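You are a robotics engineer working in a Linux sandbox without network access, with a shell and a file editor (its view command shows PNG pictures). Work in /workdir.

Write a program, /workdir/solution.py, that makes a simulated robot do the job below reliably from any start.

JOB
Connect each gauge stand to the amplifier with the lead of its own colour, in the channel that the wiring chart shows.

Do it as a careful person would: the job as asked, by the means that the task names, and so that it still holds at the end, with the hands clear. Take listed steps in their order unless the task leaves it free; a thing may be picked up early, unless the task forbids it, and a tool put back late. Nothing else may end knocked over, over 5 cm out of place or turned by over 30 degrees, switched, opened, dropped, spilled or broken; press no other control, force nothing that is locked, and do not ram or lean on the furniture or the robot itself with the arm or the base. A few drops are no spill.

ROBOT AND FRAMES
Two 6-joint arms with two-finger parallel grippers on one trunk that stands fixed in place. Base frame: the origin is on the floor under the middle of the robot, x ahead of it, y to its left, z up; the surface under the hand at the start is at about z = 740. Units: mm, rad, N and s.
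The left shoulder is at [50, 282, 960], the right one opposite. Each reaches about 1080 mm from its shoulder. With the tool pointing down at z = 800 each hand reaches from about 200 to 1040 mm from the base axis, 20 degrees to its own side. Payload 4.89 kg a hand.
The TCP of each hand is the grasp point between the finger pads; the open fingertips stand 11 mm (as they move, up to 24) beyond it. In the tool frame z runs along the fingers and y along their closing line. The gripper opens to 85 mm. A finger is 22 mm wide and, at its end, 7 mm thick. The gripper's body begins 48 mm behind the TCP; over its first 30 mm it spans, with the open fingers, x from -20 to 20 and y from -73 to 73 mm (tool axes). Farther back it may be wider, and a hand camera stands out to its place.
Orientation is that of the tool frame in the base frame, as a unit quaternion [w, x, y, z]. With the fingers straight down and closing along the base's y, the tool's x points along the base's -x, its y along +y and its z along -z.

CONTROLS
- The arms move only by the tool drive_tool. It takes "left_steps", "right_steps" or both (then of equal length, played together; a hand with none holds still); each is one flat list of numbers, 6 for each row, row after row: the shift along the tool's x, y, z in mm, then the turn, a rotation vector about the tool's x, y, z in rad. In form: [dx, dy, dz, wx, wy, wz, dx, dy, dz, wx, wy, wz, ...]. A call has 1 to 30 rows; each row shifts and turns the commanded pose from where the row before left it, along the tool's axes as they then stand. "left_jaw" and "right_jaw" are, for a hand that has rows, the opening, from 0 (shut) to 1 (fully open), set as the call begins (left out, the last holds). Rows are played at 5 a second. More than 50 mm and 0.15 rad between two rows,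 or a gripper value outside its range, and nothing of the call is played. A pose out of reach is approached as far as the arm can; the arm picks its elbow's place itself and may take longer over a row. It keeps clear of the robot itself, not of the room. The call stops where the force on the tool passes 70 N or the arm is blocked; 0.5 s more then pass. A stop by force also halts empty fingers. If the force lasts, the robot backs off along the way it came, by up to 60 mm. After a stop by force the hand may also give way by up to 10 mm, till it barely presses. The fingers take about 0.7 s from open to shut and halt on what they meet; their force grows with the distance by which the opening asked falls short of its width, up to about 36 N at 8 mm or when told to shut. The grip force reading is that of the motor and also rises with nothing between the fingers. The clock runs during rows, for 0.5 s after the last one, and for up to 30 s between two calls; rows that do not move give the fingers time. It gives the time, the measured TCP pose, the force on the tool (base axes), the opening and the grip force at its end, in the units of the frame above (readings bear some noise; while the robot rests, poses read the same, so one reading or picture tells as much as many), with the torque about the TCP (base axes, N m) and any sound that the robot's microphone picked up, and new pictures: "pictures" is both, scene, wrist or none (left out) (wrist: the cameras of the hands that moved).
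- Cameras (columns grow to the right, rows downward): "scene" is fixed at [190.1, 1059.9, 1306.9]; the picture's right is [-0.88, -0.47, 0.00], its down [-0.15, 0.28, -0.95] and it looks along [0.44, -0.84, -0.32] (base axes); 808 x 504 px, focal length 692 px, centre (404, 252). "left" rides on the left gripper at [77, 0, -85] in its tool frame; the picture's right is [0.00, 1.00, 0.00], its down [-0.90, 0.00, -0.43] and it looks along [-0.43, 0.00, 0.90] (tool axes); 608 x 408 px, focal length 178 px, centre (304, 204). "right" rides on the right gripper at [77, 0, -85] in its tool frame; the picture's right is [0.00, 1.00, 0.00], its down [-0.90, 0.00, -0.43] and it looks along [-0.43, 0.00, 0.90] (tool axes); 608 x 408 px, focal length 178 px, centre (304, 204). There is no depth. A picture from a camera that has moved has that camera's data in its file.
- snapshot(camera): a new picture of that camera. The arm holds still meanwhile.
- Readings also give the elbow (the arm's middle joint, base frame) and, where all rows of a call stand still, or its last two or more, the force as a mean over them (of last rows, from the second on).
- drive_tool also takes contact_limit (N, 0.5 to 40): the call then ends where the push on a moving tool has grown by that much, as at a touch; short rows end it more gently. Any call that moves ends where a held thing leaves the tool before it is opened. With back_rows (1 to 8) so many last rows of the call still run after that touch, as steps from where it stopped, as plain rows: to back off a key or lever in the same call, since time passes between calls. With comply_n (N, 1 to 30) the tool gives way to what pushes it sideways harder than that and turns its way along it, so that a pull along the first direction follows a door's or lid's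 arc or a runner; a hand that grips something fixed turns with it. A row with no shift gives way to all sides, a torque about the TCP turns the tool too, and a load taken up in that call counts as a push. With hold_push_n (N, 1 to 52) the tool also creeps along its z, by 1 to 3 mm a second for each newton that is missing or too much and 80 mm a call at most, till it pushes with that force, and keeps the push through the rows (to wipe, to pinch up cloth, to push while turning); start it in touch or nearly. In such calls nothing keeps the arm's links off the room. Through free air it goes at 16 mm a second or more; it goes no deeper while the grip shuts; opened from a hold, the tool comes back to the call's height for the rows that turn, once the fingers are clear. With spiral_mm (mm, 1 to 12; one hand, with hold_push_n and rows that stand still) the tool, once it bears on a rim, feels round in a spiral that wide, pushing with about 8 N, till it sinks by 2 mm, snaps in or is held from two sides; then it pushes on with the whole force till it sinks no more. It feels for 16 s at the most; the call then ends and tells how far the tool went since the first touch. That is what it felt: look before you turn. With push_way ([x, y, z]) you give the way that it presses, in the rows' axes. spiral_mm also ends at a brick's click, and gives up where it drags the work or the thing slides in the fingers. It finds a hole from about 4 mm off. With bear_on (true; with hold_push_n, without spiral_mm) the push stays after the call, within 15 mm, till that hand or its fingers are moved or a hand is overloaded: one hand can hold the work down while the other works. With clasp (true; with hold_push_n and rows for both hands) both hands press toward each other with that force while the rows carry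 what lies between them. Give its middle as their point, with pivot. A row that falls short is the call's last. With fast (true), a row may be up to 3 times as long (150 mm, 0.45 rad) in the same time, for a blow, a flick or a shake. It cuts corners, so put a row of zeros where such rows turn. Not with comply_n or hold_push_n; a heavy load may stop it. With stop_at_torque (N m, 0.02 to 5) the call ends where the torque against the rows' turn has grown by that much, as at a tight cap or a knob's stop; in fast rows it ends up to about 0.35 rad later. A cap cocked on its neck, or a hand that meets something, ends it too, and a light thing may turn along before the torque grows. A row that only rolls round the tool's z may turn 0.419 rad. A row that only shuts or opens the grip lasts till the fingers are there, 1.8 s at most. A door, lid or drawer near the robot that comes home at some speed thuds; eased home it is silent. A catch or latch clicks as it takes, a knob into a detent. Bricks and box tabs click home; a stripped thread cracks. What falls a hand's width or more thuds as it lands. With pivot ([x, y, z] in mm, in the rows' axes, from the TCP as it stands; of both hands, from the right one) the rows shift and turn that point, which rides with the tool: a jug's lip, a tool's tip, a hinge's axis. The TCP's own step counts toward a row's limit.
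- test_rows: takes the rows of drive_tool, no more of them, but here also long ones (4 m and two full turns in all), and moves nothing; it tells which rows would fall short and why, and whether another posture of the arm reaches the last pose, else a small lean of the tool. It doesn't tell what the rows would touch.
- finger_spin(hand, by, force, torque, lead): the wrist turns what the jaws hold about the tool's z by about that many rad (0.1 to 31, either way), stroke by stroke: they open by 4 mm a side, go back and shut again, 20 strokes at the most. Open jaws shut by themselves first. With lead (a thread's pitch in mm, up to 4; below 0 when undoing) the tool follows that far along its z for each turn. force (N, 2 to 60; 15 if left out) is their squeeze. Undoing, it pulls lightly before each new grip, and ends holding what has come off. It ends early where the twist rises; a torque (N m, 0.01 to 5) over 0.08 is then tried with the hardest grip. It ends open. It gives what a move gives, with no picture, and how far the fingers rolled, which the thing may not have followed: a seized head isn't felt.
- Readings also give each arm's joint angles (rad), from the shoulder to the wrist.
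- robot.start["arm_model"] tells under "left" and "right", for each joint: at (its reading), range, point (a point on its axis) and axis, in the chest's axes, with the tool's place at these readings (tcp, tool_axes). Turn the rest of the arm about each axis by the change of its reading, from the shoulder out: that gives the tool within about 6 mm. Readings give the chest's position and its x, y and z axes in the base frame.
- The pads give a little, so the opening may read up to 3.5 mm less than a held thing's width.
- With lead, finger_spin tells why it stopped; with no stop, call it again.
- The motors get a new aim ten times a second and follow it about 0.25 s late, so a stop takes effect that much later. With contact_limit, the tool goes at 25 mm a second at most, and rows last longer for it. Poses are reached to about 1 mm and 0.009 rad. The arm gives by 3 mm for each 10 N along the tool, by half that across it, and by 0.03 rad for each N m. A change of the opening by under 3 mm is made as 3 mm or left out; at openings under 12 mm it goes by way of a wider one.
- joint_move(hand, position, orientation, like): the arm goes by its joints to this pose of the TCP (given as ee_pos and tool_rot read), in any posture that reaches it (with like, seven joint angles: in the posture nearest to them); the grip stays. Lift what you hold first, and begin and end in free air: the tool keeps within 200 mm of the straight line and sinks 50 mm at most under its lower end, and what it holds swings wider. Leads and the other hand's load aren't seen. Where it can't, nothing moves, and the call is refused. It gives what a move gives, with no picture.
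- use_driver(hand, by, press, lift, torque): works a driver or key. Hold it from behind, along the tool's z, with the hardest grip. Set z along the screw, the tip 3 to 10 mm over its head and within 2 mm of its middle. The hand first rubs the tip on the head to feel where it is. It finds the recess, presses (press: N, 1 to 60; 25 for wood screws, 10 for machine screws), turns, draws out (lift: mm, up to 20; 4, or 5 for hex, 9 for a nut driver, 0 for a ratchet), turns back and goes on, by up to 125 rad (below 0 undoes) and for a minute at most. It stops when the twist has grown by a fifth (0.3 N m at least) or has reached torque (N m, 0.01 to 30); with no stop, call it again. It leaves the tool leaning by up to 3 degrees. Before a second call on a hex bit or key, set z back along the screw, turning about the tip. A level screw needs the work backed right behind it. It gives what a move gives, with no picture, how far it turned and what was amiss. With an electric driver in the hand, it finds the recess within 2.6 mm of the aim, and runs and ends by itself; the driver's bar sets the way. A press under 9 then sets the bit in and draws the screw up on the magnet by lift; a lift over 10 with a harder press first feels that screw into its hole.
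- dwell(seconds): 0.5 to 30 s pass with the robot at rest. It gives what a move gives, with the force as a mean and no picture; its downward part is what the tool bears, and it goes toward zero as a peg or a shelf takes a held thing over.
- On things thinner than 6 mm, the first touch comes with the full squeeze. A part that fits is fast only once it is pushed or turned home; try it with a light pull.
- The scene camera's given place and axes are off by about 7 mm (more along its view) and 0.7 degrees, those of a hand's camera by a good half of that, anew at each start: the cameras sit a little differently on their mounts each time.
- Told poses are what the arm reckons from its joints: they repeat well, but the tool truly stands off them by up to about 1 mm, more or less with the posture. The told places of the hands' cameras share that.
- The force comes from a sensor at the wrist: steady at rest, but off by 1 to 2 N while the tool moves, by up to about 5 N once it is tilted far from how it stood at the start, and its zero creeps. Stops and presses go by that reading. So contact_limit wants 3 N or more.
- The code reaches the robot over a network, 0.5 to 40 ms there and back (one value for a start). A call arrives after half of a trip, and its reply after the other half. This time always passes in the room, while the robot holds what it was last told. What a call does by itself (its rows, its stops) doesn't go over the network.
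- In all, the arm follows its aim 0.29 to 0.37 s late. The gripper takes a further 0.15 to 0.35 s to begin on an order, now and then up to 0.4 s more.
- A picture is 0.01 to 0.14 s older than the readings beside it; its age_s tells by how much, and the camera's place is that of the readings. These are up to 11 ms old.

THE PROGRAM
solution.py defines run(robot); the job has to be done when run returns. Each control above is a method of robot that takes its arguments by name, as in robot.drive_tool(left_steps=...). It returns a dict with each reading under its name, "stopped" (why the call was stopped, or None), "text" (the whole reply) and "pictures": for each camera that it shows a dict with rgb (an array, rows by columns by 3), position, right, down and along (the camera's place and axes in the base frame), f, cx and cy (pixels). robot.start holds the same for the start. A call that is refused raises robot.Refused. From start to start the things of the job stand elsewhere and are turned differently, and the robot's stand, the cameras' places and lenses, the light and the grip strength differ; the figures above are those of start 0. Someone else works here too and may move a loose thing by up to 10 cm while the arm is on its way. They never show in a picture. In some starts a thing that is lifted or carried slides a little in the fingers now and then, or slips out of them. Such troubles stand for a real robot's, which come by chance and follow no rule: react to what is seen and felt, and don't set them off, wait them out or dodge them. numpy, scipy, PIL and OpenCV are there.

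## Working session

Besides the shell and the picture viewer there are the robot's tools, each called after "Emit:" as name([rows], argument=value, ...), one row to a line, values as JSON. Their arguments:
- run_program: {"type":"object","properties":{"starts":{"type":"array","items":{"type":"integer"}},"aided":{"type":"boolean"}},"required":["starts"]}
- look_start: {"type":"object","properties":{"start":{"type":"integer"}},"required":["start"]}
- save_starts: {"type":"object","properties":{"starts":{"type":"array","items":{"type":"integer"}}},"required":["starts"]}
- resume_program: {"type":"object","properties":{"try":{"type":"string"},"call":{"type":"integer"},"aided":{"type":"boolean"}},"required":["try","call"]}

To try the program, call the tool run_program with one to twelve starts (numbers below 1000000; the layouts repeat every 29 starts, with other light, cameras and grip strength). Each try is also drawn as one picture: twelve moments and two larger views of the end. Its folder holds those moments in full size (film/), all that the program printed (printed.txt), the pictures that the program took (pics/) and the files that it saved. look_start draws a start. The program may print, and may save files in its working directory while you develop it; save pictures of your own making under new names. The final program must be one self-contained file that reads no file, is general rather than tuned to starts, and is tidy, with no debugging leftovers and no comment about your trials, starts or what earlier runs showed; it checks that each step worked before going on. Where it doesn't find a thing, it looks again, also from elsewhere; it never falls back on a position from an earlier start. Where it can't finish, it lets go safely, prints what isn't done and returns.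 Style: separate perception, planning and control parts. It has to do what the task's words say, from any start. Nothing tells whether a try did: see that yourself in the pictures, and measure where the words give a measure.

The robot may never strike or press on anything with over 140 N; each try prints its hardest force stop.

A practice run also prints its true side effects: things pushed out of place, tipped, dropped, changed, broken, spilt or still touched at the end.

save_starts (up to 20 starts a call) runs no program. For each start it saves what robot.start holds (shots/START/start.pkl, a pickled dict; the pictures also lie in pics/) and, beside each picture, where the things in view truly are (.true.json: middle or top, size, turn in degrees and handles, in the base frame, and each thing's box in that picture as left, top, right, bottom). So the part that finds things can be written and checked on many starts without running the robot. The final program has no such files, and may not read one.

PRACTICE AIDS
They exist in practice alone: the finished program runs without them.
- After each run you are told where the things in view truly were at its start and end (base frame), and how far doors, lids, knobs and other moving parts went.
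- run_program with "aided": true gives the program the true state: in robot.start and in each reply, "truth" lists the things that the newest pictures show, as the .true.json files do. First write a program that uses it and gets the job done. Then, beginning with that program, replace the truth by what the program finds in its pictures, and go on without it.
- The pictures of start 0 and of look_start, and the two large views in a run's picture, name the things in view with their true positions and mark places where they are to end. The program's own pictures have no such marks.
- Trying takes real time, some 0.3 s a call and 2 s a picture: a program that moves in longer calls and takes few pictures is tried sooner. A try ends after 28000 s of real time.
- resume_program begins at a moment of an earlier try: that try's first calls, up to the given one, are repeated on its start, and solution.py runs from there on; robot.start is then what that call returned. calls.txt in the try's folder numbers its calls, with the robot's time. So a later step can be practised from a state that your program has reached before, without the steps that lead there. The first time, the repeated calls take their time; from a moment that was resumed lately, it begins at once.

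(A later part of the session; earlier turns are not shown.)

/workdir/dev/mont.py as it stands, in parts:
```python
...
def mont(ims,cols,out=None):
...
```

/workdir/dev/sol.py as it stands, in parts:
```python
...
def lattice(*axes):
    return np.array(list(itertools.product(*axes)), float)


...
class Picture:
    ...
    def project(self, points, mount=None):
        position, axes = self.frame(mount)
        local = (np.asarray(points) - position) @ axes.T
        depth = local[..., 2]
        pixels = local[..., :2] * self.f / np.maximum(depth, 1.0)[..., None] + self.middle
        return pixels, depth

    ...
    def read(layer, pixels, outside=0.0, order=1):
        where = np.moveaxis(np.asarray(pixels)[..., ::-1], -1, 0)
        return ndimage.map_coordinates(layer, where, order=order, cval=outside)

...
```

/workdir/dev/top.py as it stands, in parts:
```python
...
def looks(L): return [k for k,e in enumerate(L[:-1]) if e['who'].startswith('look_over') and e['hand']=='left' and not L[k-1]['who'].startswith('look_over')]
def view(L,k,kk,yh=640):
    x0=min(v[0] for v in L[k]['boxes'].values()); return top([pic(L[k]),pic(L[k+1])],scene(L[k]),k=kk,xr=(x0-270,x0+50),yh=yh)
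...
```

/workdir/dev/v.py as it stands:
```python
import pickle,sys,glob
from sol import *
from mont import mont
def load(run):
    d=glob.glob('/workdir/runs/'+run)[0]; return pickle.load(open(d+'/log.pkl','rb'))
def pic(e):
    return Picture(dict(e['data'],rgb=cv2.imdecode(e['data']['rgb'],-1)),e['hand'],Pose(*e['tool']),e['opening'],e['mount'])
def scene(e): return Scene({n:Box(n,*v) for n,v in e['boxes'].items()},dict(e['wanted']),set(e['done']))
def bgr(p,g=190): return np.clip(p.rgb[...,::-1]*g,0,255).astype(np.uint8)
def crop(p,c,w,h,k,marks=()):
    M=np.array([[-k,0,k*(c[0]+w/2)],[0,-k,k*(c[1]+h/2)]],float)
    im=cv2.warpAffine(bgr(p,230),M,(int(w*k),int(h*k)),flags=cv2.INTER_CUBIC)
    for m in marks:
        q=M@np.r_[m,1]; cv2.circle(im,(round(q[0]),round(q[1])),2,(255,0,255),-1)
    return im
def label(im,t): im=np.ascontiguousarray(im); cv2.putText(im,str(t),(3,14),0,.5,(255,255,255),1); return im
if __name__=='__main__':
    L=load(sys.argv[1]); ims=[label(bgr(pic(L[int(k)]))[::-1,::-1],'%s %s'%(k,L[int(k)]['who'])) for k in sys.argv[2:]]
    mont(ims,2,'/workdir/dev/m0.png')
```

Emit:
run_program(starts=[1,3,5,9,10,12,13,14,15,18,20,26], aided=true)

```text
start 1: the program ran to its end; ended at 694 s after 354 calls; force stops 0; side effects: none; picture: runs/015_start1/film.png
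truly, at the start (base frame, mm): red lead middle [586.0, -271.0, 742.0]; red plug middle [605.0, -116.0, 747.0], turned -15.0 degrees; red plug middle [645.0, -127.0, 747.0], turned -15.0 degrees; blue lead middle [768.0, 269.0, 743.0]; blue plug middle [755.0, 114.0, 747.0], turned 9.0 degrees; blue plug middle [797.0, 116.0, 747.0], turned -179.0 degrees; yellow lead middle [579.0, 125.0, 736.0]; yellow plug middle [634.0, -20.0, 747.0], turned -148.0 degrees; yellow plug middle [670.0, 1.0, 747.0], turned -149.0 degrees; green lead middle [791.0, -370.0, 743.0]; green plug middle [742.0, -223.0, 747.0], turned 17.0 degrees; green plug middle [784.0, -215.0, 747.0], turned -172.0 degrees; gauge stand middle [880.0, 268.0, 834.0], turned -88.0 degrees; gauge stand middle [879.0, -230.0, 834.0], turned -104.0 degrees; gauge stand middle [905.0, 143.0, 834.0], turned -85.0 degrees; gauge stand middle [913.0, -367.0, 834.0], turned -99.0 degrees
truly, at the end (base frame, mm): red lead middle [685.0, 125.0, 763.0]; red plug middle [773.0, -25.0, 785.0], turned -70.0 degrees; red plug middle [817.0, 266.0, 785.0], turned 93.0 degrees; blue lead middle [674.0, 20.0, 761.0]; blue plug middle [773.0, -125.0, 785.0], turned -92.0 degrees; blue plug middle [841.0, 138.0, 785.0], turned -87.0 degrees; yellow lead middle [658.0, -96.0, 760.0]; yellow plug middle [818.0, -215.0, 785.0], turned -105.0 degrees; yellow plug middle [772.0, 25.0, 785.0], turned -90.0 degrees; green lead middle [682.0, -225.0, 759.0]; green plug middle [772.0, -75.0, 785.0], turned 86.0 degrees; green plug middle [849.0, -357.0, 785.0], turned 78.0 degrees
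All four stands are connected.

start 3: the program ran to its end; ended at 897 s after 469 calls; force stops 0; side effects: none; picture: runs/015_start3/film.png
truly, at the start (base frame, mm): red lead middle [636.0, -227.0, 740.0]; red plug middle [663.0, -74.0, 747.0], turned -19.0 degrees; red plug middle [703.0, -87.0, 747.0], turned -19.0 degrees; blue lead middle [785.0, 186.0, 743.0]; blue plug middle [774.0, 30.0, 747.0], turned 10.0 degrees; blue plug middle [815.0, 33.0, 747.0], turned -178.0 degrees; yellow lead middle [664.0, 246.0, 743.0]; yellow plug middle [667.0, 90.0, 747.0], turned -178.0 degrees; yellow plug middle [708.0, 97.0, 747.0], turned 13.0 degrees; green lead middle [799.0, -271.0, 743.0]; green plug middle [774.0, -121.0, 747.0], turned 12.0 degrees; green plug middle [816.0, -114.0, 747.0], turned -172.0 degrees; gauge stand middle [887.0, -364.0, 834.0], turned -124.0 degrees; gauge stand middle [898.0, -227.0, 834.0], turned -99.0 degrees
truly, at the end (base frame, mm): red lead middle [739.0, 105.0, 765.0]; red plug middle [867.0, -13.0, 785.0], turned -88.0 degrees; red plug middle [863.0, 257.0, 785.0], turned 110.0 degrees; blue lead middle [718.0, 3.0, 760.0]; blue plug middle [859.0, -113.0, 785.0], turned 115.0 degrees; blue plug middle [856.0, 125.0, 785.0], turned -84.0 degrees; yellow lead middle [669.0, 66.0, 686.0]; yellow plug middle [620.0, 64.0, 455.0], turned -86.0 degrees; yellow plug middle [871.0, 37.0, 785.0], turned 107.0 degrees; green lead middle [728.0, -171.0, 772.0]; green plug middle [863.0, -63.0, 785.0], turned -96.0 degrees; green plug middle [835.0, -328.0, 785.0], turned -123.0 degrees
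Trying again: the yellow lead caught on something.
Trying again: the yellow lead caught on something.
Trying again: the yellow plug is not where it was.
Trying again: the yellow plug is not where it was.
Trying again: the yellow plug is not where it was.
Trying again: the yellow plug is not where it was.
Trying again: the yellow plug is not where it was.
Not done: the yellow lead is not in the yellow stand.

start 5: the program ran to its end; ended at 674 s after 354 calls; force stops 0; side effects: none; picture: runs/015_start5/film.png
truly, at the start (base frame, mm): red lead middle [593.0, -121.0, 742.0]; red plug middle [610.0, 34.0, 747.0], turned -14.0 degrees; red plug middle [651.0, 23.0, 747.0], turned -14.0 degrees; blue lead middle [696.0, 368.0, 743.0]; blue plug middle [755.0, 223.0, 747.0], turned 35.0 degrees; blue plug middle [791.0, 244.0, 747.0], turned -152.0 degrees; yellow lead middle [666.0, 271.0, 743.0]; yellow plug middle [684.0, 117.0, 747.0], turned -173.0 degrees; yellow plug middle [725.0, 127.0, 747.0], turned 18.0 degrees; green lead middle [766.0, -266.0, 743.0]; green plug middle [734.0, -114.0, 747.0], turned 11.0 degrees; green plug middle [776.0, -111.0, 747.0], turned -179.0 degrees; gauge stand middle [851.0, 377.0, 834.0], turned -71.0 degrees; gauge stand middle [904.0, 219.0, 834.0], turned -91.0 degrees; gauge amplifier middle [836.0, 50.0, 776.0], turned -90.0 degrees; gauge stand middle [883.0, -256.0, 834.0], turned -105.0 degrees
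truly, at the end (base frame, mm): red lead middle [668.0, 207.0, 763.0]; red plug middle [773.0, 73.0, 785.0], turned 16.0 degrees; red plug middle [791.0, 357.0, 785.0], turned 111.0 degrees; blue lead middle [673.0, 112.0, 761.0]; blue plug middle [776.0, -27.0, 785.0], turned -91.0 degrees; blue plug middle [840.0, 220.0, 785.0], turned -108.0 degrees; yellow lead middle [666.0, -9.0, 760.0]; yellow plug middle [835.0, -113.0, 785.0], turned -95.0 degrees; yellow plug middle [772.0, 123.0, 785.0], turned 110.0 degrees; green lead middle [664.0, -110.0, 759.0]; green plug middle [775.0, 23.0, 785.0], turned -71.0 degrees; green plug middle [822.0, -240.0, 785.0], turned 63.0 degrees; gauge stand middle [851.0, 377.0, 834.0], turned -71.0 degrees
All four stands are connected.

start 9: the program ran to its end; ended at 582 s after 327 calls; force stops 0; side effects: none; picture: runs/015_start9/film.png
truly, at the start (base frame, mm): red lead middle [647.0, -166.0, 743.0]; red plug middle [650.0, -10.0, 747.0], turned -7.0 degrees; red plug middle [692.0, -16.0, 747.0], turned -3.0 degrees; blue lead middle [779.0, 229.0, 743.0]; blue plug middle [750.0, 79.0, 747.0], turned -7.0 degrees; blue plug middle [791.0, 72.0, 747.0], turned 170.0 degrees; yellow lead middle [627.0, 340.0, 734.0]; yellow plug middle [657.0, 189.0, 747.0], turned -159.0 degrees; yellow plug middle [696.0, 203.0, 747.0], turned -160.0 degrees; green lead middle [781.0, -237.0, 743.0]; green plug middle [749.0, -88.0, 747.0], turned 14.0 degrees; green plug middle [791.0, -80.0, 747.0], turned -170.0 degrees; gauge stand middle [877.0, 351.0, 834.0], turned -97.0 degrees; gauge stand middle [881.0, -260.0, 834.0], turned -86.0 degrees; gauge stand middle [885.0, 238.0, 834.0], turned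 -78.0 degrees; gauge stand middle [889.0, -146.0, 834.0], turned -98.0 degrees
truly, at the end (base frame, mm): red lead middle [745.0, -567.0, 743.0]; red plug middle [692.0, -417.0, 747.0], turned -176.0 degrees; red plug middle [734.0, -415.0, 747.0], turned 16.0 degrees; blue lead middle [759.0, 123.0, 765.0]; blue plug middle [849.0, -23.0, 785.0], turned -87.0 degrees; blue plug middle [824.0, 225.0, 785.0], turned -78.0 degrees; yellow lead middle [650.0, 132.0, 673.0]; yellow plug middle [613.0, 133.0, 429.0], turned -97.0 degrees; yellow plug middle [844.0, 127.0, 785.0], turned -88.0 degrees; green lead middle [733.0, -138.0, 773.0]; green plug middle [847.0, 27.0, 785.0], turned -89.0 degrees; green plug middle [818.0, -265.0, 785.0], turned 94.0 degrees; gauge stand middle [877.0, 351.0, 834.0], turned -97.0 degrees
Trying again: the yellow plug is not where it was.
Trying again: the fingers shut to 3.1 mm, not on the plug alone.
Trying again: the yellow plug is not where it was.
Trying again: the yellow plug is not where it was.
Not done: the red lead is not in the red stand.
Not done: the red lead is not in channel 2.
Not done: the yellow lead is not in the yellow stand.

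start 10: the program ran to its end; ended at 717 s after 358 calls; force stops 0; side effects: none; picture: runs/015_start10/film.png
truly, at the start (base frame, mm): red lead middle [570.0, -343.0, 731.0]; red plug middle [604.0, -193.0, 747.0], turned -23.0 degrees; red plug middle [643.0, -209.0, 747.0], turned -23.0 degrees; blue lead middle [734.0, 115.0, 743.0]; blue plug middle [703.0, -34.0, 747.0], turned -9.0 degrees; blue plug middle [743.0, -42.0, 747.0], turned 168.0 degrees; yellow lead middle [642.0, 138.0, 743.0]; yellow plug middle [607.0, -13.0, 747.0], turned 168.0 degrees; yellow plug middle [649.0, -18.0, 747.0], turned -1.0 degrees; green lead middle [725.0, -390.0, 743.0]; green plug middle [713.0, -235.0, 747.0], turned 3.0 degrees; green plug middle [755.0, -238.0, 747.0], turned 174.0 degrees; gauge stand middle [830.0, 61.0, 834.0], turned -91.0 degrees; gauge stand middle [835.0, 210.0, 834.0], turned -86.0 degrees; gauge stand middle [852.0, -275.0, 834.0], turned -93.0 degrees
truly, at the end (base frame, mm): red lead middle [644.0, 52.0, 761.0]; red plug middle [770.0, 205.0, 785.0], turned -85.0 degrees; red plug middle [781.0, -79.0, 785.0], turned -91.0 degrees; blue lead middle [661.0, -6.0, 769.0]; blue plug middle [779.0, -179.0, 785.0], turned -101.0 degrees; blue plug middle [767.0, 61.0, 785.0], turned -98.0 degrees; yellow lead middle [662.0, -148.0, 764.0]; yellow plug middle [781.0, -29.0, 785.0], turned 94.0 degrees; yellow plug middle [788.0, -272.0, 785.0], turned 89.0 degrees; green lead middle [703.0, -273.0, 761.0]; green plug middle [779.0, -129.0, 785.0], turned -87.0 degrees; green plug middle [887.0, -372.0, 785.0], turned 86.0 degrees; gauge stand middle [852.0, -275.0, 834.0], turned -93.0 degrees
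Trying again: the red lead caught on something.
All four stands are connected.

start 12: the program ran to its end; ended at 731 s after 373 calls; force stops 0; side effects: none; picture: runs/015_start12/film.png
truly, at the start (base frame, mm): red lead middle [742.0, -208.0, 746.0]; red plug middle [665.0, -75.0, 747.0], turned 25.0 degrees; red plug middle [704.0, -59.0, 747.0], turned 26.0 degrees; blue lead middle [790.0, 237.0, 743.0]; blue plug middle [760.0, 85.0, 747.0], turned -2.0 degrees; blue plug middle [801.0, 81.0, 747.0], turned 173.0 degrees; yellow lead middle [721.0, 258.0, 743.0]; yellow plug middle [681.0, 107.0, 747.0], turned 166.0 degrees; yellow plug middle [722.0, 102.0, 747.0], turned -3.0 degrees; green lead middle [740.0, -352.0, 743.0]; green plug middle [769.0, -200.0, 747.0], turned -14.0 degrees; green plug middle [809.0, -213.0, 747.0], turned 159.0 degrees; gauge stand middle [910.0, -378.0, 834.0], turned -100.0 degrees; gauge stand middle [879.0, 266.0, 834.0], turned -92.0 degrees; gauge stand middle [932.0, -247.0, 834.0], turned -98.0 degrees; gauge stand middle [933.0, 123.0, 834.0], turned -104.0 degrees
truly, at the end (base frame, mm): red lead middle [685.0, 123.0, 759.0]; red plug middle [815.0, 268.0, 785.0], turned -88.0 degrees; red plug middle [822.0, -21.0, 785.0], turned 87.0 degrees; blue lead middle [725.0, 38.0, 766.0]; blue plug middle [819.0, -121.0, 785.0], turned 97.0 degrees; blue plug middle [871.0, 138.0, 785.0], turned -115.0 degrees; yellow lead middle [730.0, -109.0, 767.0]; yellow plug middle [824.0, 28.0, 785.0], turned 94.0 degrees; yellow plug middle [869.0, -239.0, 785.0], turned 84.0 degrees; green lead middle [705.0, -219.0, 761.0]; green plug middle [820.0, -72.0, 785.0], turned -91.0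 degrees; green plug middle [848.0, -367.0, 785.0], turned 61.0 degrees
Trying again: the red lead caught on something.
All four stands are connected.

start 13: the program ran to its end; ended at 527 s after 277 calls; force stops 0; side effects: none; picture: runs/015_start13/film.png
truly, at the start (base frame, mm): red lead middle [655.0, -173.0, 743.0]; red plug middle [611.0, -22.0, 747.0], turned -171.0 degrees; red plug middle [652.0, -20.0, 747.0], turned -170.0 degrees; blue lead middle [697.0, 178.0, 743.0]; blue plug middle [699.0, 22.0, 747.0], turned 14.0 degrees; blue plug middle [740.0, 28.0, 747.0], turned -174.0 degrees; yellow lead middle [615.0, 237.0, 743.0]; yellow plug middle [607.0, 81.0, 747.0], turned 178.0 degrees; yellow plug middle [649.0, 85.0, 747.0], turned 9.0 degrees; green lead middle [654.0, -263.0, 744.0]; green plug middle [695.0, -111.0, 747.0], turned -39.0 degrees; green plug middle [735.0, -133.0, 747.0], turned 164.0 degrees; gauge stand middle [838.0, 182.0, 834.0], turned -89.0 degrees; gauge stand middle [838.0, -175.0, 834.0], turned -97.0 degrees; gauge stand middle [850.0, 300.0, 834.0], turned -102.0 degrees
truly, at the end (base frame, mm): red lead middle [619.0, 214.0, 709.0]; red plug middle [558.0, 193.0, 498.0], turned -96.0 degrees; red plug middle [787.0, 313.0, 785.0], turned -92.0 degrees; blue lead middle [663.0, 86.0, 773.0]; blue plug middle [787.0, -51.0, 785.0], turned -87.0 degrees; blue plug middle [774.0, 181.0, 785.0], turned 115.0 degrees; yellow lead middle [700.0, 624.0, 743.0]; yellow plug middle [648.0, 475.0, 747.0], turned 13.0 degrees; yellow plug middle [690.0, 470.0, 747.0], turned 152.0 degrees; green lead middle [607.0, 108.0, 744.0]; green plug middle [753.0, -8.0, 747.0], turned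 61.0 degrees; green plug middle [737.0, 111.0, 747.0], turned 61.0 degrees; gauge stand middle [850.0, 300.0, 834.0], turned -102.0 degrees
Trying again: the red lead caught on something.
Trying again: the fingers shut to 3.1 mm, not on the plug alone.
Trying again: the green plug has slid in the fingers.
Trying again: the amplifier box has been moved.
Trying again: the fingers shut to 3.6 mm, not on the plug alone.
Not done: the red lead is not in channel 2.
Not done: the yellow lead is not in the yellow stand.
Not done: the yellow lead is not in channel 1.
Not done: the green lead is not in the green stand.
Not done: the green lead is not in channel 3.

start 14: the program ran to its end; ended at 495 s after 234 calls; force stops 0; side effects: none; picture: runs/015_start14/film.png
truly, at the start (base frame, mm): red lead middle [586.0, -274.0, 741.0]; red plug middle [610.0, -120.0, 747.0], turned -18.0 degrees; red plug middle [650.0, -133.0, 747.0], turned -18.0 degrees; blue lead middle [729.0, 192.0, 743.0]; blue plug middle [699.0, 39.0, 747.0], turned 2.0 degrees; blue plug middle [741.0, 36.0, 747.0], turned 174.0 degrees; yellow lead middle [646.0, 225.0, 743.0]; yellow plug middle [606.0, 75.0, 747.0], turned 166.0 degrees; yellow plug middle [648.0, 70.0, 747.0], turned -3.0 degrees; green lead middle [722.0, -296.0, 743.0]; green plug middle [701.0, -142.0, 747.0], turned 6.0 degrees; green plug middle [743.0, -142.0, 747.0], turned 177.0 degrees; gauge stand middle [827.0, 135.0, 834.0], turned -99.0 degrees; gauge stand middle [852.0, -250.0, 834.0], turned -107.0 degrees
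truly, at the end (base frame, mm): red lead middle [730.0, 118.0, 776.0]; red plug middle [877.0, 244.0, 807.0], turned -38.0 degrees; red plug middle [773.0, -24.0, 785.0], turned -82.0 degrees; blue lead middle [745.0, 86.0, 806.0]; blue plug middle [784.0, -123.0, 785.0], turned -87.0 degrees; blue plug middle [769.0, 168.0, 785.0], turned -110.0 degrees; yellow lead middle [702.0, 568.0, 743.0]; yellow plug middle [653.0, 419.0, 747.0], turned 9.0 degrees; yellow plug middle [694.0, 414.0, 747.0], turned 11.0 degrees; green lead middle [722.0, -296.0, 743.0]; green plug middle [701.0, -142.0, 747.0], turned 6.0 degrees; green plug middle [743.0, -142.0, 747.0], turned 177.0 degrees; gauge stand middle [842.0, -368.0, 834.0], turned -90.0 degrees
Trying again: the red lead caught on something.
Trying again: the blue box has been moved.
Trying again: no hand reaches the red plug.
Trying again: no hand reaches the red plug.
Not done: the red lead is not in the red stand.
Not done: the yellow lead is not in the yellow stand.
Not done: the yellow lead is not in channel 1.
Not done: the green lead is not in the green stand.
Not done: the green lead is not in channel 3.

start 15: the program ran to its end; ended at 916 s after 511 calls; force stops 0; side effects: none; picture: runs/015_start15/film.png
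truly, at the start (base frame, mm): red lead middle [598.0, -360.0, 743.0]; red plug middle [613.0, -205.0, 747.0], turned -12.0 degrees; red plug middle [654.0, -215.0, 747.0], turned -11.0 degrees; blue lead middle [723.0, 258.0, 743.0]; blue plug middle [701.0, 103.0, 747.0], turned 5.0 degrees; blue plug middle [743.0, 103.0, 747.0], turned 177.0 degrees; yellow lead middle [605.0, 100.0, 742.0]; yellow plug middle [667.0, -43.0, 747.0], turned -149.0 degrees; yellow plug middle [703.0, -20.0, 747.0], turned -149.0 degrees; green lead middle [755.0, -305.0, 743.0]; green plug middle [700.0, -159.0, 747.0], turned 19.0 degrees; green plug middle [741.0, -150.0, 747.0], turned -170.0 degrees; gauge stand middle [865.0, -367.0, 834.0], turned -97.0 degrees; gauge stand middle [883.0, -250.0, 834.0], turned -98.0 degrees; gauge amplifier middle [857.0, -71.0, 776.0], turned -100.0 degrees; gauge stand middle [819.0, 252.0, 834.0], turned -74.0 degrees
truly, at the end (base frame, mm): red lead middle [662.0, 83.0, 765.0]; red plug middle [803.0, -36.0, 785.0], turned 76.0 degrees; red plug middle [757.0, 234.0, 785.0], turned -72.0 degrees; blue lead middle [644.0, 8.0, 762.0]; blue plug middle [785.0, -134.0, 785.0], turned -101.0 degrees; blue plug middle [776.0, 126.0, 785.0], turned -99.0 degrees; yellow lead middle [680.0, -105.0, 762.0]; yellow plug middle [821.0, -241.0, 785.0], turned -100.0 degrees; yellow plug middle [811.0, 13.0, 785.0], turned -102.0 degrees; green lead middle [698.0, -222.0, 772.0]; green plug middle [794.0, -85.0, 785.0], turned -114.0 degrees; green plug middle [802.0, -359.0, 785.0], turned -75.0 degrees; gauge stand middle [865.0, -367.0, 834.0], turned -97.0 degrees; gauge stand middle [819.0, 252.0, 834.0], turned -74.0 degrees
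Trying again: the way was blocked (stopped in row 5 (left hand): the arm was blocked (hand on the other arm); the commanded pose is now the measured one).
Trying again: the way was blocked (stopped in row 5 (left hand): the arm was blocked (hand on the other arm); the commanded pose is now the measured one).
Trying again: the way was blocked (stopped in row 5 (left hand): the arm was blocked (hand on the other arm); the commanded pose is now the measured one).
Trying again: the red plug sits askew in the fingers.
Trying again: no plug that can be taken was found.
Trying again: no plug that can be taken was found.
Trying again: no plug that can be taken was found.
Trying again: no plug that can be taken was found.
Not done: the green lead is not in channel 3.

start 18: the program ran to its end; ended at 628 s after 315 calls; force stops 0; side effects: none; picture: runs/015_start18/film.png
truly, at the start (base frame, mm): red lead middle [649.0, -304.0, 743.0]; red plug middle [664.0, -148.0, 747.0], turned -12.0 degrees; red plug middle [705.0, -158.0, 747.0], turned -2.0 degrees; blue lead middle [740.0, 227.0, 743.0]; blue plug middle [750.0, 71.0, 747.0], turned 17.0 degrees; blue plug middle [790.0, 79.0, 747.0], turned -171.0 degrees; yellow lead middle [666.0, 148.0, 743.0]; yellow plug middle [644.0, -6.0, 747.0], turned 173.0 degrees; yellow plug middle [687.0, -6.0, 747.0], turned 4.0 degrees; green lead middle [724.0, -208.0, 743.0]; green plug middle [738.0, -52.0, 747.0], turned -24.0 degrees; green plug middle [774.0, -74.0, 747.0], turned 146.0 degrees; gauge stand middle [890.0, -376.0, 834.0], turned -113.0 degrees; gauge stand middle [899.0, -237.0, 834.0], turned -91.0 degrees
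truly, at the end (base frame, mm): red lead middle [752.0, 130.0, 765.0]; red plug middle [843.0, -24.0, 785.0], turned 81.0 degrees; red plug middle [882.0, 264.0, 785.0], turned 75.0 degrees; blue lead middle [717.0, 23.0, 760.0]; blue plug middle [841.0, -124.0, 785.0], turned -94.0 degrees; blue plug middle [856.0, 144.0, 785.0], turned -114.0 degrees; yellow lead middle [704.0, -101.0, 760.0]; yellow plug middle [834.0, -237.0, 785.0], turned -93.0 degrees; yellow plug middle [844.0, 25.0, 785.0], turned 99.0 degrees; green lead middle [706.0, -208.0, 760.0]; green plug middle [842.0, -75.0, 785.0], turned -88.0 degrees; green plug middle [831.0, -351.0, 785.0], turned 64.0 degrees
All four stands are connected.

start 20: the program ran to its end; ended at 781 s after 450 calls; force stops 1, the hardest at 75 N; side effects: amp case tipped; amp case was pushed out of place; picture: runs/015_start20/film.png
truly, at the start (base frame, mm): red lead middle [655.0, -374.0, 744.0]; red plug middle [612.0, -228.0, 747.0], turned -178.0 degrees; red plug middle [652.0, -215.0, 747.0], turned -166.0 degrees; blue lead middle [725.0, 221.0, 743.0]; blue plug middle [707.0, 67.0, 747.0], turned 8.0 degrees; blue plug middle [748.0, 67.0, 747.0], turned 178.0 degrees; yellow lead middle [668.0, 128.0, 743.0]; yellow plug middle [619.0, -14.0, 747.0], turned 155.0 degrees; yellow plug middle [658.0, -29.0, 747.0], turned -19.0 degrees; green lead middle [678.0, -328.0, 744.0]; green plug middle [705.0, -178.0, 747.0], turned 161.0 degrees; green plug middle [745.0, -184.0, 747.0], turned -17.0 degrees; gauge stand middle [840.0, -348.0, 834.0], turned -94.0 degrees; gauge stand middle [851.0, -243.0, 834.0], turned -84.0 degrees; gauge stand middle [834.0, 255.0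, 834.0], turned -94.0 degrees; gauge stand middle [844.0, 125.0, 834.0], turned -99.0 degrees
truly, at the end (base frame, mm): red lead middle [686.0, -31.0, 850.0]; red plug middle [756.0, 47.0, 865.0], turned 151.0 degrees; red plug middle [678.0, 80.0, 767.0], turned -37.0 degrees; blue lead middle [661.0, 81.0, 804.0]; blue plug middle [719.0, -45.0, 866.0], turned -23.0 degrees; blue plug middle [781.0, 166.0, 785.0], turned -110.0 degrees; yellow lead middle [637.0, 20.0, 797.0]; yellow plug middle [765.0, -136.0, 785.0], turned -130.0 degrees; yellow plug middle [673.0, 158.0, 753.0], turned 167.0 degrees; green lead middle [689.0, -143.0, 827.0]; green plug middle [738.0, 1.0, 865.0], turned 149.0 degrees; green plug middle [776.0, -343.0, 785.0], turned -94.0 degrees; gauge stand middle [840.0, -348.0, 834.0], turned -94.0 degrees; gauge stand middle [834.0, 255.0, 834.0], turned -94.0 degrees
Trying again: the green plug did not snap home.
Trying again: the green plug did not snap home.
Trying again: the green plug did not snap home.
Trying again: something lies under the fingers.
Trying again: something lies under the fingers.
Trying again: the red lead caught on something.
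Trying again: the amplifier box has been moved.
Trying again: the way was blocked (stopped in row 7 (left hand): the force on the tool passed its limit at 75 N (the readings are from after the stop); the commanded pose is now the measured one).
Trying again: not found: yellow.
Not done: the red lead is not in the red stand.
Not done: the green lead is not in the green stand.

start 26: the program ran to its end; ended at 1146 s after 645 calls; force stops 0; side effects: none; picture: runs/015_start26/film.png
truly, at the start (base frame, mm): red lead middle [673.0, -268.0, 743.0]; red plug middle [622.0, -121.0, 747.0], turned -169.0 degrees; red plug middle [663.0, -112.0, 747.0], turned -169.0 degrees; blue lead middle [701.0, 197.0, 743.0]; blue plug middle [696.0, 41.0, 747.0], turned 12.0 degrees; blue plug middle [737.0, 45.0, 747.0], turned -176.0 degrees; yellow lead middle [623.0, 149.0, 743.0]; yellow plug middle [595.0, -4.0, 747.0], turned 171.0 degrees; yellow plug middle [637.0, -6.0, 747.0], turned 1.0 degrees; green lead middle [726.0, -382.0, 751.0]; green plug middle [710.0, -266.0, 747.0], turned -165.0 degrees; green plug middle [750.0, -253.0, 747.0], turned -164.0 degrees; gauge stand middle [844.0, -285.0, 834.0], turned -88.0 degrees; gauge stand middle [853.0, -412.0, 834.0], turned -96.0 degrees; gauge stand middle [860.0, 77.0, 834.0], turned -105.0 degrees; gauge stand middle [874.0, 223.0, 834.0], turned -73.0 degrees
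truly, at the end (base frame, mm): red lead middle [722.0, 3.0, 774.0]; red plug middle [814.0, 204.0, 785.0], turned -71.0 degrees; red plug middle [809.0, -81.0, 785.0], turned 91.0 degrees; blue lead middle [694.0, -33.0, 765.0]; blue plug middle [815.0, -181.0, 785.0], turned 110.0 degrees; blue plug middle [799.0, 93.0, 785.0], turned -117.0 degrees; yellow lead middle [675.0, -155.0, 765.0]; yellow plug middle [807.0, -31.0, 785.0], turned 98.0 degrees; yellow plug middle [780.0, -287.0, 785.0], turned 99.0 degrees; green lead middle [688.0, -233.0, 762.0]; green plug middle [793.0, -131.0, 783.0], turned -84.0 degrees; green plug middle [789.0, -405.0, 785.0], turned -95.0 degrees; gauge stand middle [853.0, -412.0, 834.0], turned -96.0 degrees; gauge stand middle [844.0, -285.0, 834.0], turned -88.0 degrees
Trying again: the red lead caught on something.
Trying again: the green plug did not snap home.
Trying again: the green plug did not snap home.
Trying again: the green plug did not snap home.
Trying again: the green plug did not snap home.
Trying again: the green plug did not snap home.
Trying again: the yellow plug is not where it was.
Trying again: the yellow plug is not where it was.
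Not done: the yellow lead is not in the yellow stand.
Not done: the green lead is not in channel 3.
```

```bash
cd /workdir/dev; python3 s.py '015*' | sed 's/ SNAP/ S/g; s/ a33 RELAY[^ ]* => [a-z0-9]* [LR] t20 s0 a0 o29//; s/ ? ?/ ?/' | awk '/^==/{print; next} /\[|!|held|off|THUD|\{|sweep/{print}' | cut -c1-200
```

```text
== 015_start1
#23 p13 sweep r(623,-129,75) risk0.89
== 015_start10
#22 p13 sweep y(628,-7,-96) risk0.20
#168 p34 r(594,-147,62)->r1 R [#178 red lead caught on something]
#210 p43 g(755,-247,87)->g1 R t35 s-25 lean14 => g1 R t20 s-34 a0 o46 lean14 held(-3,0°) S F16/d29.9
== 015_start12
#23 p13 sweep y(703,114,-97) risk0.24
#120 p26 r(709,-69,113)->a2 R heldNone [#129 red lead caught on something]
#165 p35 r(760,-14,-22)->a2 L held(-4,0°) off[2.9, 0.1] F19/d20.1 pressB S F25/d27.5
== 015_start13
#22 p13 sweep y(626,93,-85) risk0.20
#125 p26 r(654,-29,102)->a2 R s25 heldNone heldNone [#136 red lead caught on something]
#144 p31 r(719,31,28)->r1 L held(-2,-16°) held(-1,14°) S F20/d27.9 ?
#201 p47 r(576,171,-179)->a2 L s34 [#209 fingers shut to 3.1 mm, not on plug alone] ?
#221 p54 g(694,45,-54)->a3 L heldNone heldNone [#234 green plug has slid in fingers] ? [#241 amplifier box has been moved]
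#267 p76 r(591,157,-46)->a2 L [#274 fingers shut to 3.6 mm, not on plug alone]
== 015_start14
#22 p13 sweep y(628,82,-97) risk0.20
#171 p34 r(600,-62,35)->r1 L lean-14 => r1 L t20 s0 a-6 o29 lean-14 [#181 red lead caught on something] ? [#190 blue box has been moved]
#208 p50 r(760,247,73)->r1 L a33 RELAYr(760,300,73) => r1 L t13 s15 a-6 o28 lean-27 => r1 L t13 s0 a0 o29 lean-27 held(-0,-6°) ! ! F2/d30.2 press [#230 no hand reaches red plug] press [#233 no hand re
== 015_start15
#23 p13 sweep r(631,-219,78) risk0.52
#76 p21 g(682,-182,102)->a3 R F17/d20.8 pressB S F19/d28.1 [#115 way was blocked (stopped in row 5 (left hand): arm w] pressB F40/d33.3 [#150 way was blocked (stopped in row 5 (left hand): arm w] pres
#276 p40 b(743,113,-90)->b1 L t28 s25 a-6 held(3,0°) held(0,-3°) F15/d30.2 press S F6/d28.1
#427 p56 r(733,-392,-67)->r1 R t13 a7 => r1 R t28 s15 a0 o35 held(-19,-17°) heldNone held(-0,12°) [#442 red plug sits askew in fingers]
#481 p71 lim25 None [#481 no plug that can be taken was found]
#490 p77 lim25 None [#490 no plug that can be taken was found]
#500 p83 lim25 None [#500 no plug that can be taken was found]
#509 p89 lim25 None [#509 no plug that can be taken was found]
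== 015_start18
#23 p13 sweep r(682,-162,77) risk0.61
== 015_start20
#21 p13 g(742,-193,72)->g1 R t28 F23/d19.6 press F25/d34.7 [#55 green plug did not snap home]
 press F1/d33.5 [#92 green plug did not snap home]
 press F1/d33.5 [#129 green plug did not snap home]
#275 p67 b(748,76,-87)->b1 L t35 s34 held(4,0°) S F15/d27.9
#333 p77 lim25 r(626,-101,70)->a2 R t28 s25 a38 RELAYr(688,-40,40) => a2 R t20 s0 a38 o14 RELAYr(688,-40,67) [#339 something lies under fingers]
#344 p80 lim25 r(627,-107,74)->a2 R a33 RELAYr(688,-40,44) [#350 something lies under fingers]
#371 p86 r(639,12,79)->a2 R held(-4,-6°) F20/d19.2 pressB S F39/d19.1
#418 p91 lim25 r(654,-56,101)->r1 L [#428 red lead caught on something] ? [#437 amplifier box has been moved] [#438 way was blocked (stopped in row 7 (left hand): force] [#449 not found: yellow]
== 015_start26
#23 p13 sweep y(616,5,-93) risk0.22
#109 p26 r(664,-119,104)->a2 R s34 a7 => a2 R t20 s15 a7 o35 heldNone heldNone [#122 red lead caught on something]
#230 p49 g(697,-53,45)->a3 L t13 s-180 a7 RELAYg(676,-20,45) => a3 L t20 s0 a33 o21 RELAYg(676,-20,39) => a3 L t20 s0 a7 o29 heldNone held(1,-13°) ! ! F15/d24.4 pressB F-0/d35.1 [#281 green plug did n
 pressB F0/d34.0 [#326 green plug did not snap home]
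 pressB F-0/d33.8 [#371 green plug did not snap home]
#490 p104 g(759,-138,-19)->a3 R a7 => a3 R t20 s0 a0 o29 held(-2,9°) F20/d16.8 pressB F0/d33.5 [#535 green plug did not snap home]
#562 p123 g(770,-133,0)->a3 R t28 => a3 R t20 s0 a0 o29 off[-2.8, 0.7] F19/d18.9 pressB F47/d14.0 [#603 green plug did not snap home]
#628 p142 y(767,24,31)->y1 R t28 s-15 [#632 yellow plug is not where it was] ?
#641 p149 y(768,25,31)->y1 R a7 [#644 yellow plug is not where it was]
== 015_start3
#23 p13 sweep y(686,103,-82) risk0.20 [#31 yellow lead caught on something]
#37 p16 sweep y(683,132,-86) risk0.20 [#44 yellow lead caught on something]
#50 p19 sweep r(680,-88,72) risk0.98
#62 p22 g(818,-123,97)->g1 R s-25 held(-0,4°) ! ! S F12/d29.4
#186 p42 y(710,240,-94)->a1 L THUD#196 F14/d21.3 pressB S F32/d20.5 ?
#244 p51 y(757,83,-167)->y1 L s25 a33 RELAYy(736,0,-107) [#248 yellow plug is not where it was] ?
#421 p97 y(831,100,7)->y1 L s34 a-60 RELAYy(808,80,7) [#424 yellow plug is not where it was] ?
#436 p104 y(830,99,7)->y1 R t28 s34 a-60 RELAYy(808,80,7) [#439 yellow plug is not where it was] ?
#451 p111 y(831,101,7)->y1 L a-60 RELAYy(808,80,7) [#454 yellow plug is not where it was] ?
#465 p118 y(832,100,7)->y1 L t13 s34 a-60 RELAYy(808,80,7) [#468 yellow plug is not where it was]
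== 015_start5
#21 p13 sweep r(629,21,75) risk0.77
#257 p46 r(653,-427,101)->a2 R held(0,4°) off[-2.1, 0.4] F14/d30.3 pressB S F15/d29.2
== 015_start9
#22 p13 sweep r(669,-21,81) risk0.45
#236 p42 y(699,179,-60)->a1 L a7 => a1 L t20 s0 a0 o29 held(-3,1°) THUD#245 S F11/d29.9 ?
#273 p51 y(802,189,9)->y1 L a-42 RELAYy(760,160,9) [#276 yellow plug is not where it was] ?
#287 p58 y(622,135,-59)->y1 L [#295 fingers shut to 3.1 mm, not on plug alone] ?
#308 p65 y(622,139,-61)->y1 L [#311 yellow plug is not where it was] ?
#323 p72 y(624,139,-58)->y1 L t28 [#326 yellow plug is not where it was]
```

```bash
cd /workdir/dev; cat > tv.py <<'E'
# tv.py RUNNO start:k,k,.. ...  top views at the first bench look at or after picture k (k<0 -> raw picture -k)
from top import *
ims=[];raw=[]
for a in sys.argv[2:]:
    s,ks=a.split(':'); run='%s_start%s'%(sys.argv[1],s); L=load(run); lk=looks(L)
    for k in map(int,ks.split(',')):
        if k<0: raw.append(label(cv2.resize(bgr(pic(L[-k]))[::-1,::-1],None,fx=.75,fy=.75,interpolation=cv2.INTER_AREA),'%s p%d %s'%(s,-k,L[-k]['who'][-14:])))
        else:
            k=next((x for x in lk if x>=k-1),lk[-1]); ims.append(label(view(L,k,.42,yh=550),'%s p%d'%(s,k)))
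def grid(v,n):
    if not v: return []
    h,w=max(i.shape[0] for i in v),max(i.shape[1] for i in v); out=np.zeros((h*-(-len(v)//n),1390,3),np.uint8)
    for j,i in enumerate(v): out[j//n*h:j//n*h+i.shape[0],j%n*w:j%n*w+i.shape[1]]=i
    return [out]
cv2.imwrite('m0.png',np.vstack(grid(ims,3)+grid(raw,3)))
E
python3 tv.py 015 10:29,34,36 12:26,29,35 13:26,31,36 14:29,34,36 26:26,31,36 3:13,16,19,22,42,47 9:13,42,47 20:13,67,77 15:13,21,56
```

```text
(no output)
```

View /workdir/dev/m0.png

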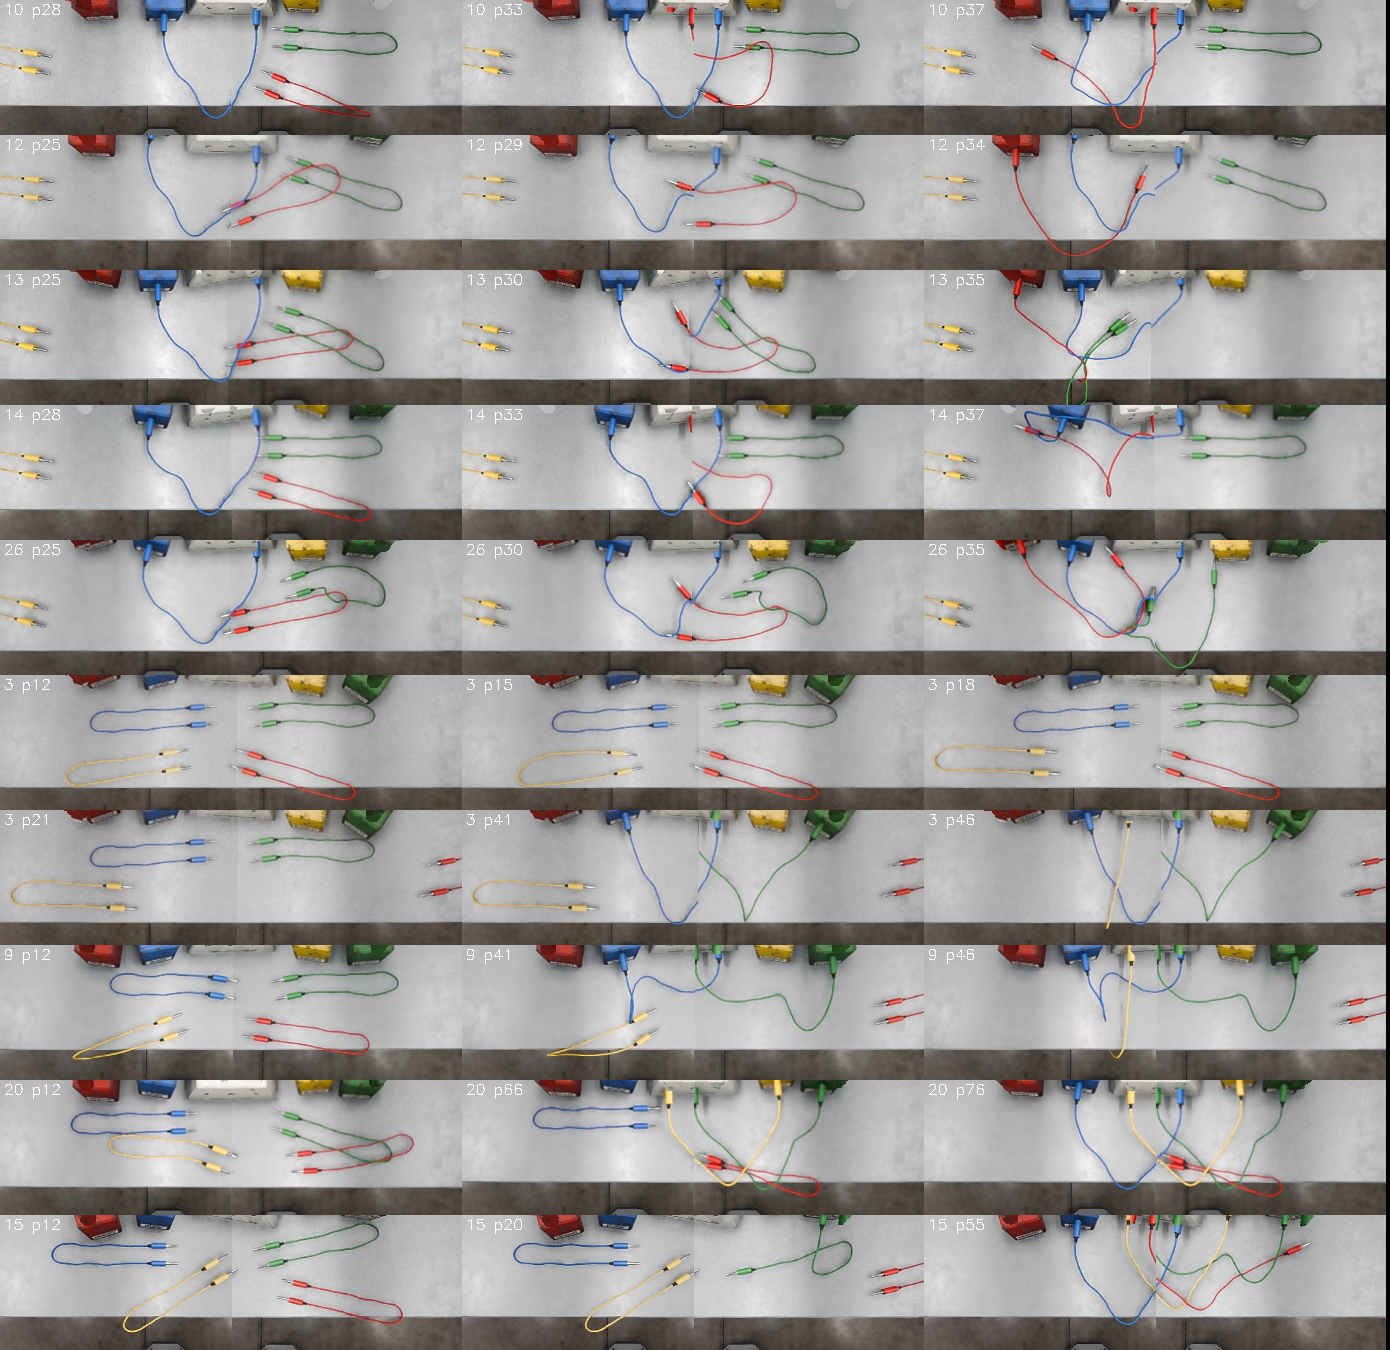

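```bash
cd /workdir/dev; python3 - <<'E'
from top import *
def near(run,c,size=170,k=2.6,maxk=28):
    L=load(run); best=None
    for i,e in enumerate(L[:maxk]):
        p=pic(e); px,d=p.project(np.array([*c,745.]))
        if d>20 and p.read(p.clear,px[None])[0]>.9 and 30<px[0]<578 and 20<px[1]<388:
            ray=p.eye-[*c,745]; s=d*np.linalg.norm(ray)/ray[2]
            if best is None or s<best[0]: best=(s,i,p)
    _,i,p=best
    xs=c[0]+np.arange(size/2,-size/2,-1/k); ys=c[1]+np.arange(size/2,-size/2,-1/k)
    g=lattice(xs,ys,[745]).reshape(len(xs),len(ys),3); px,d=p.project(g)
    return label(cv2.remap(bgr(p,220),*px.astype(np.float32).transpose(2,0,1),cv2.INTER_CUBIC),'%s p%d'%(run,i))
ims=[near('015_start12',(775,-280)),near('015_start13',(665,-260)),near('015_start26',(705,-360)),near('015_start20',(670,-400),maxk=15),near('013_start8',(700,80),maxk=26),near('015_start5',(680,390),maxk=21)]
mont(ims,3,'m0.png')
E
grep -A1 -B3 TROUBLE ../runs/015_start3/notes.txt | head -12 | cut -c1-210; grep next_sweep ../runs/015_start3/notes.txt | head -3
```

```text
   #29 t38.3 rt60 draw_aside L[679.9, 149.5, 779.4] F[0.5, 0.0, 0.0] w0.0 e1.2/0.006  
   #30 t40.2 rt61 draw_aside L[680.1, 149.5, 764.4] F[0.6, 0.5, 0.6] w0.0 e1.3/0.006  
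   #31 t49.9 rt74 draw_aside L[654.0, 352.2, 764.0] F[0.4, 0.5, -0.4] w0.0 e1.7/0.006  stopped in row 11 (left hand): the force on the tool changed by as much as was asked; the commanded pose now lies on the ro
TROUBLE the yellow lead caught on something
   #32 t51.6 rt77 free_hands/release L[653.9, 352.0, 764.1] F[0.3, 0.4, -0.7] w26.0 e1.7/0.006  
--
   #42 t69.6 rt98 draw_aside L[679.7, 179.3, 780.1] F[-0.3, 0.0, 0.3] w0.0 e0.5/0.008  
   #43 t71.5 rt100 draw_aside L[679.9, 179.3, 765.3] F[0.4, 0.5, 0.2] w0.0 e0.5/0.008  
   #44 t84.3 rt123 draw_aside L[692.6, 455.0, 764.2] F[0.1, 0.6, 0.0] w0.0 e1.2/0.008  stopped in row 14 (left hand): the force on the tool changed by as much as was asked; the commanded pose now lies on the ro
TROUBLE the yellow lead caught on something
   #45 t86.0 rt126 free_hands/release L[692.6, 454.8, 764.0] F[0.1, 0.1, 0.4] w26.0 e1.4/0.008  
--
next_sweep [0.7s] ('y(686,103,-82|0.00) risk0.20', 'left', [[679.0, 153.0], [649.0, 351.0], [649.0, 351.0], [772.0, 664.0]])
next_sweep [0.7s] ('y(683,132,-86|0.00) risk0.20', 'left', [[679.0, 182.0], [665.0, 382.0], [665.0, 382.0], [770.0, 664.0]])
next_sweep [0.3s] ('r(680,-88,72|0.00) risk0.98', 'right', [[664.0, -136.0], [639.0, -212.0], [638.0, -326.0], [705.0, -523.0], [705.0, -542.0], [770.0, -762.0]])
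```

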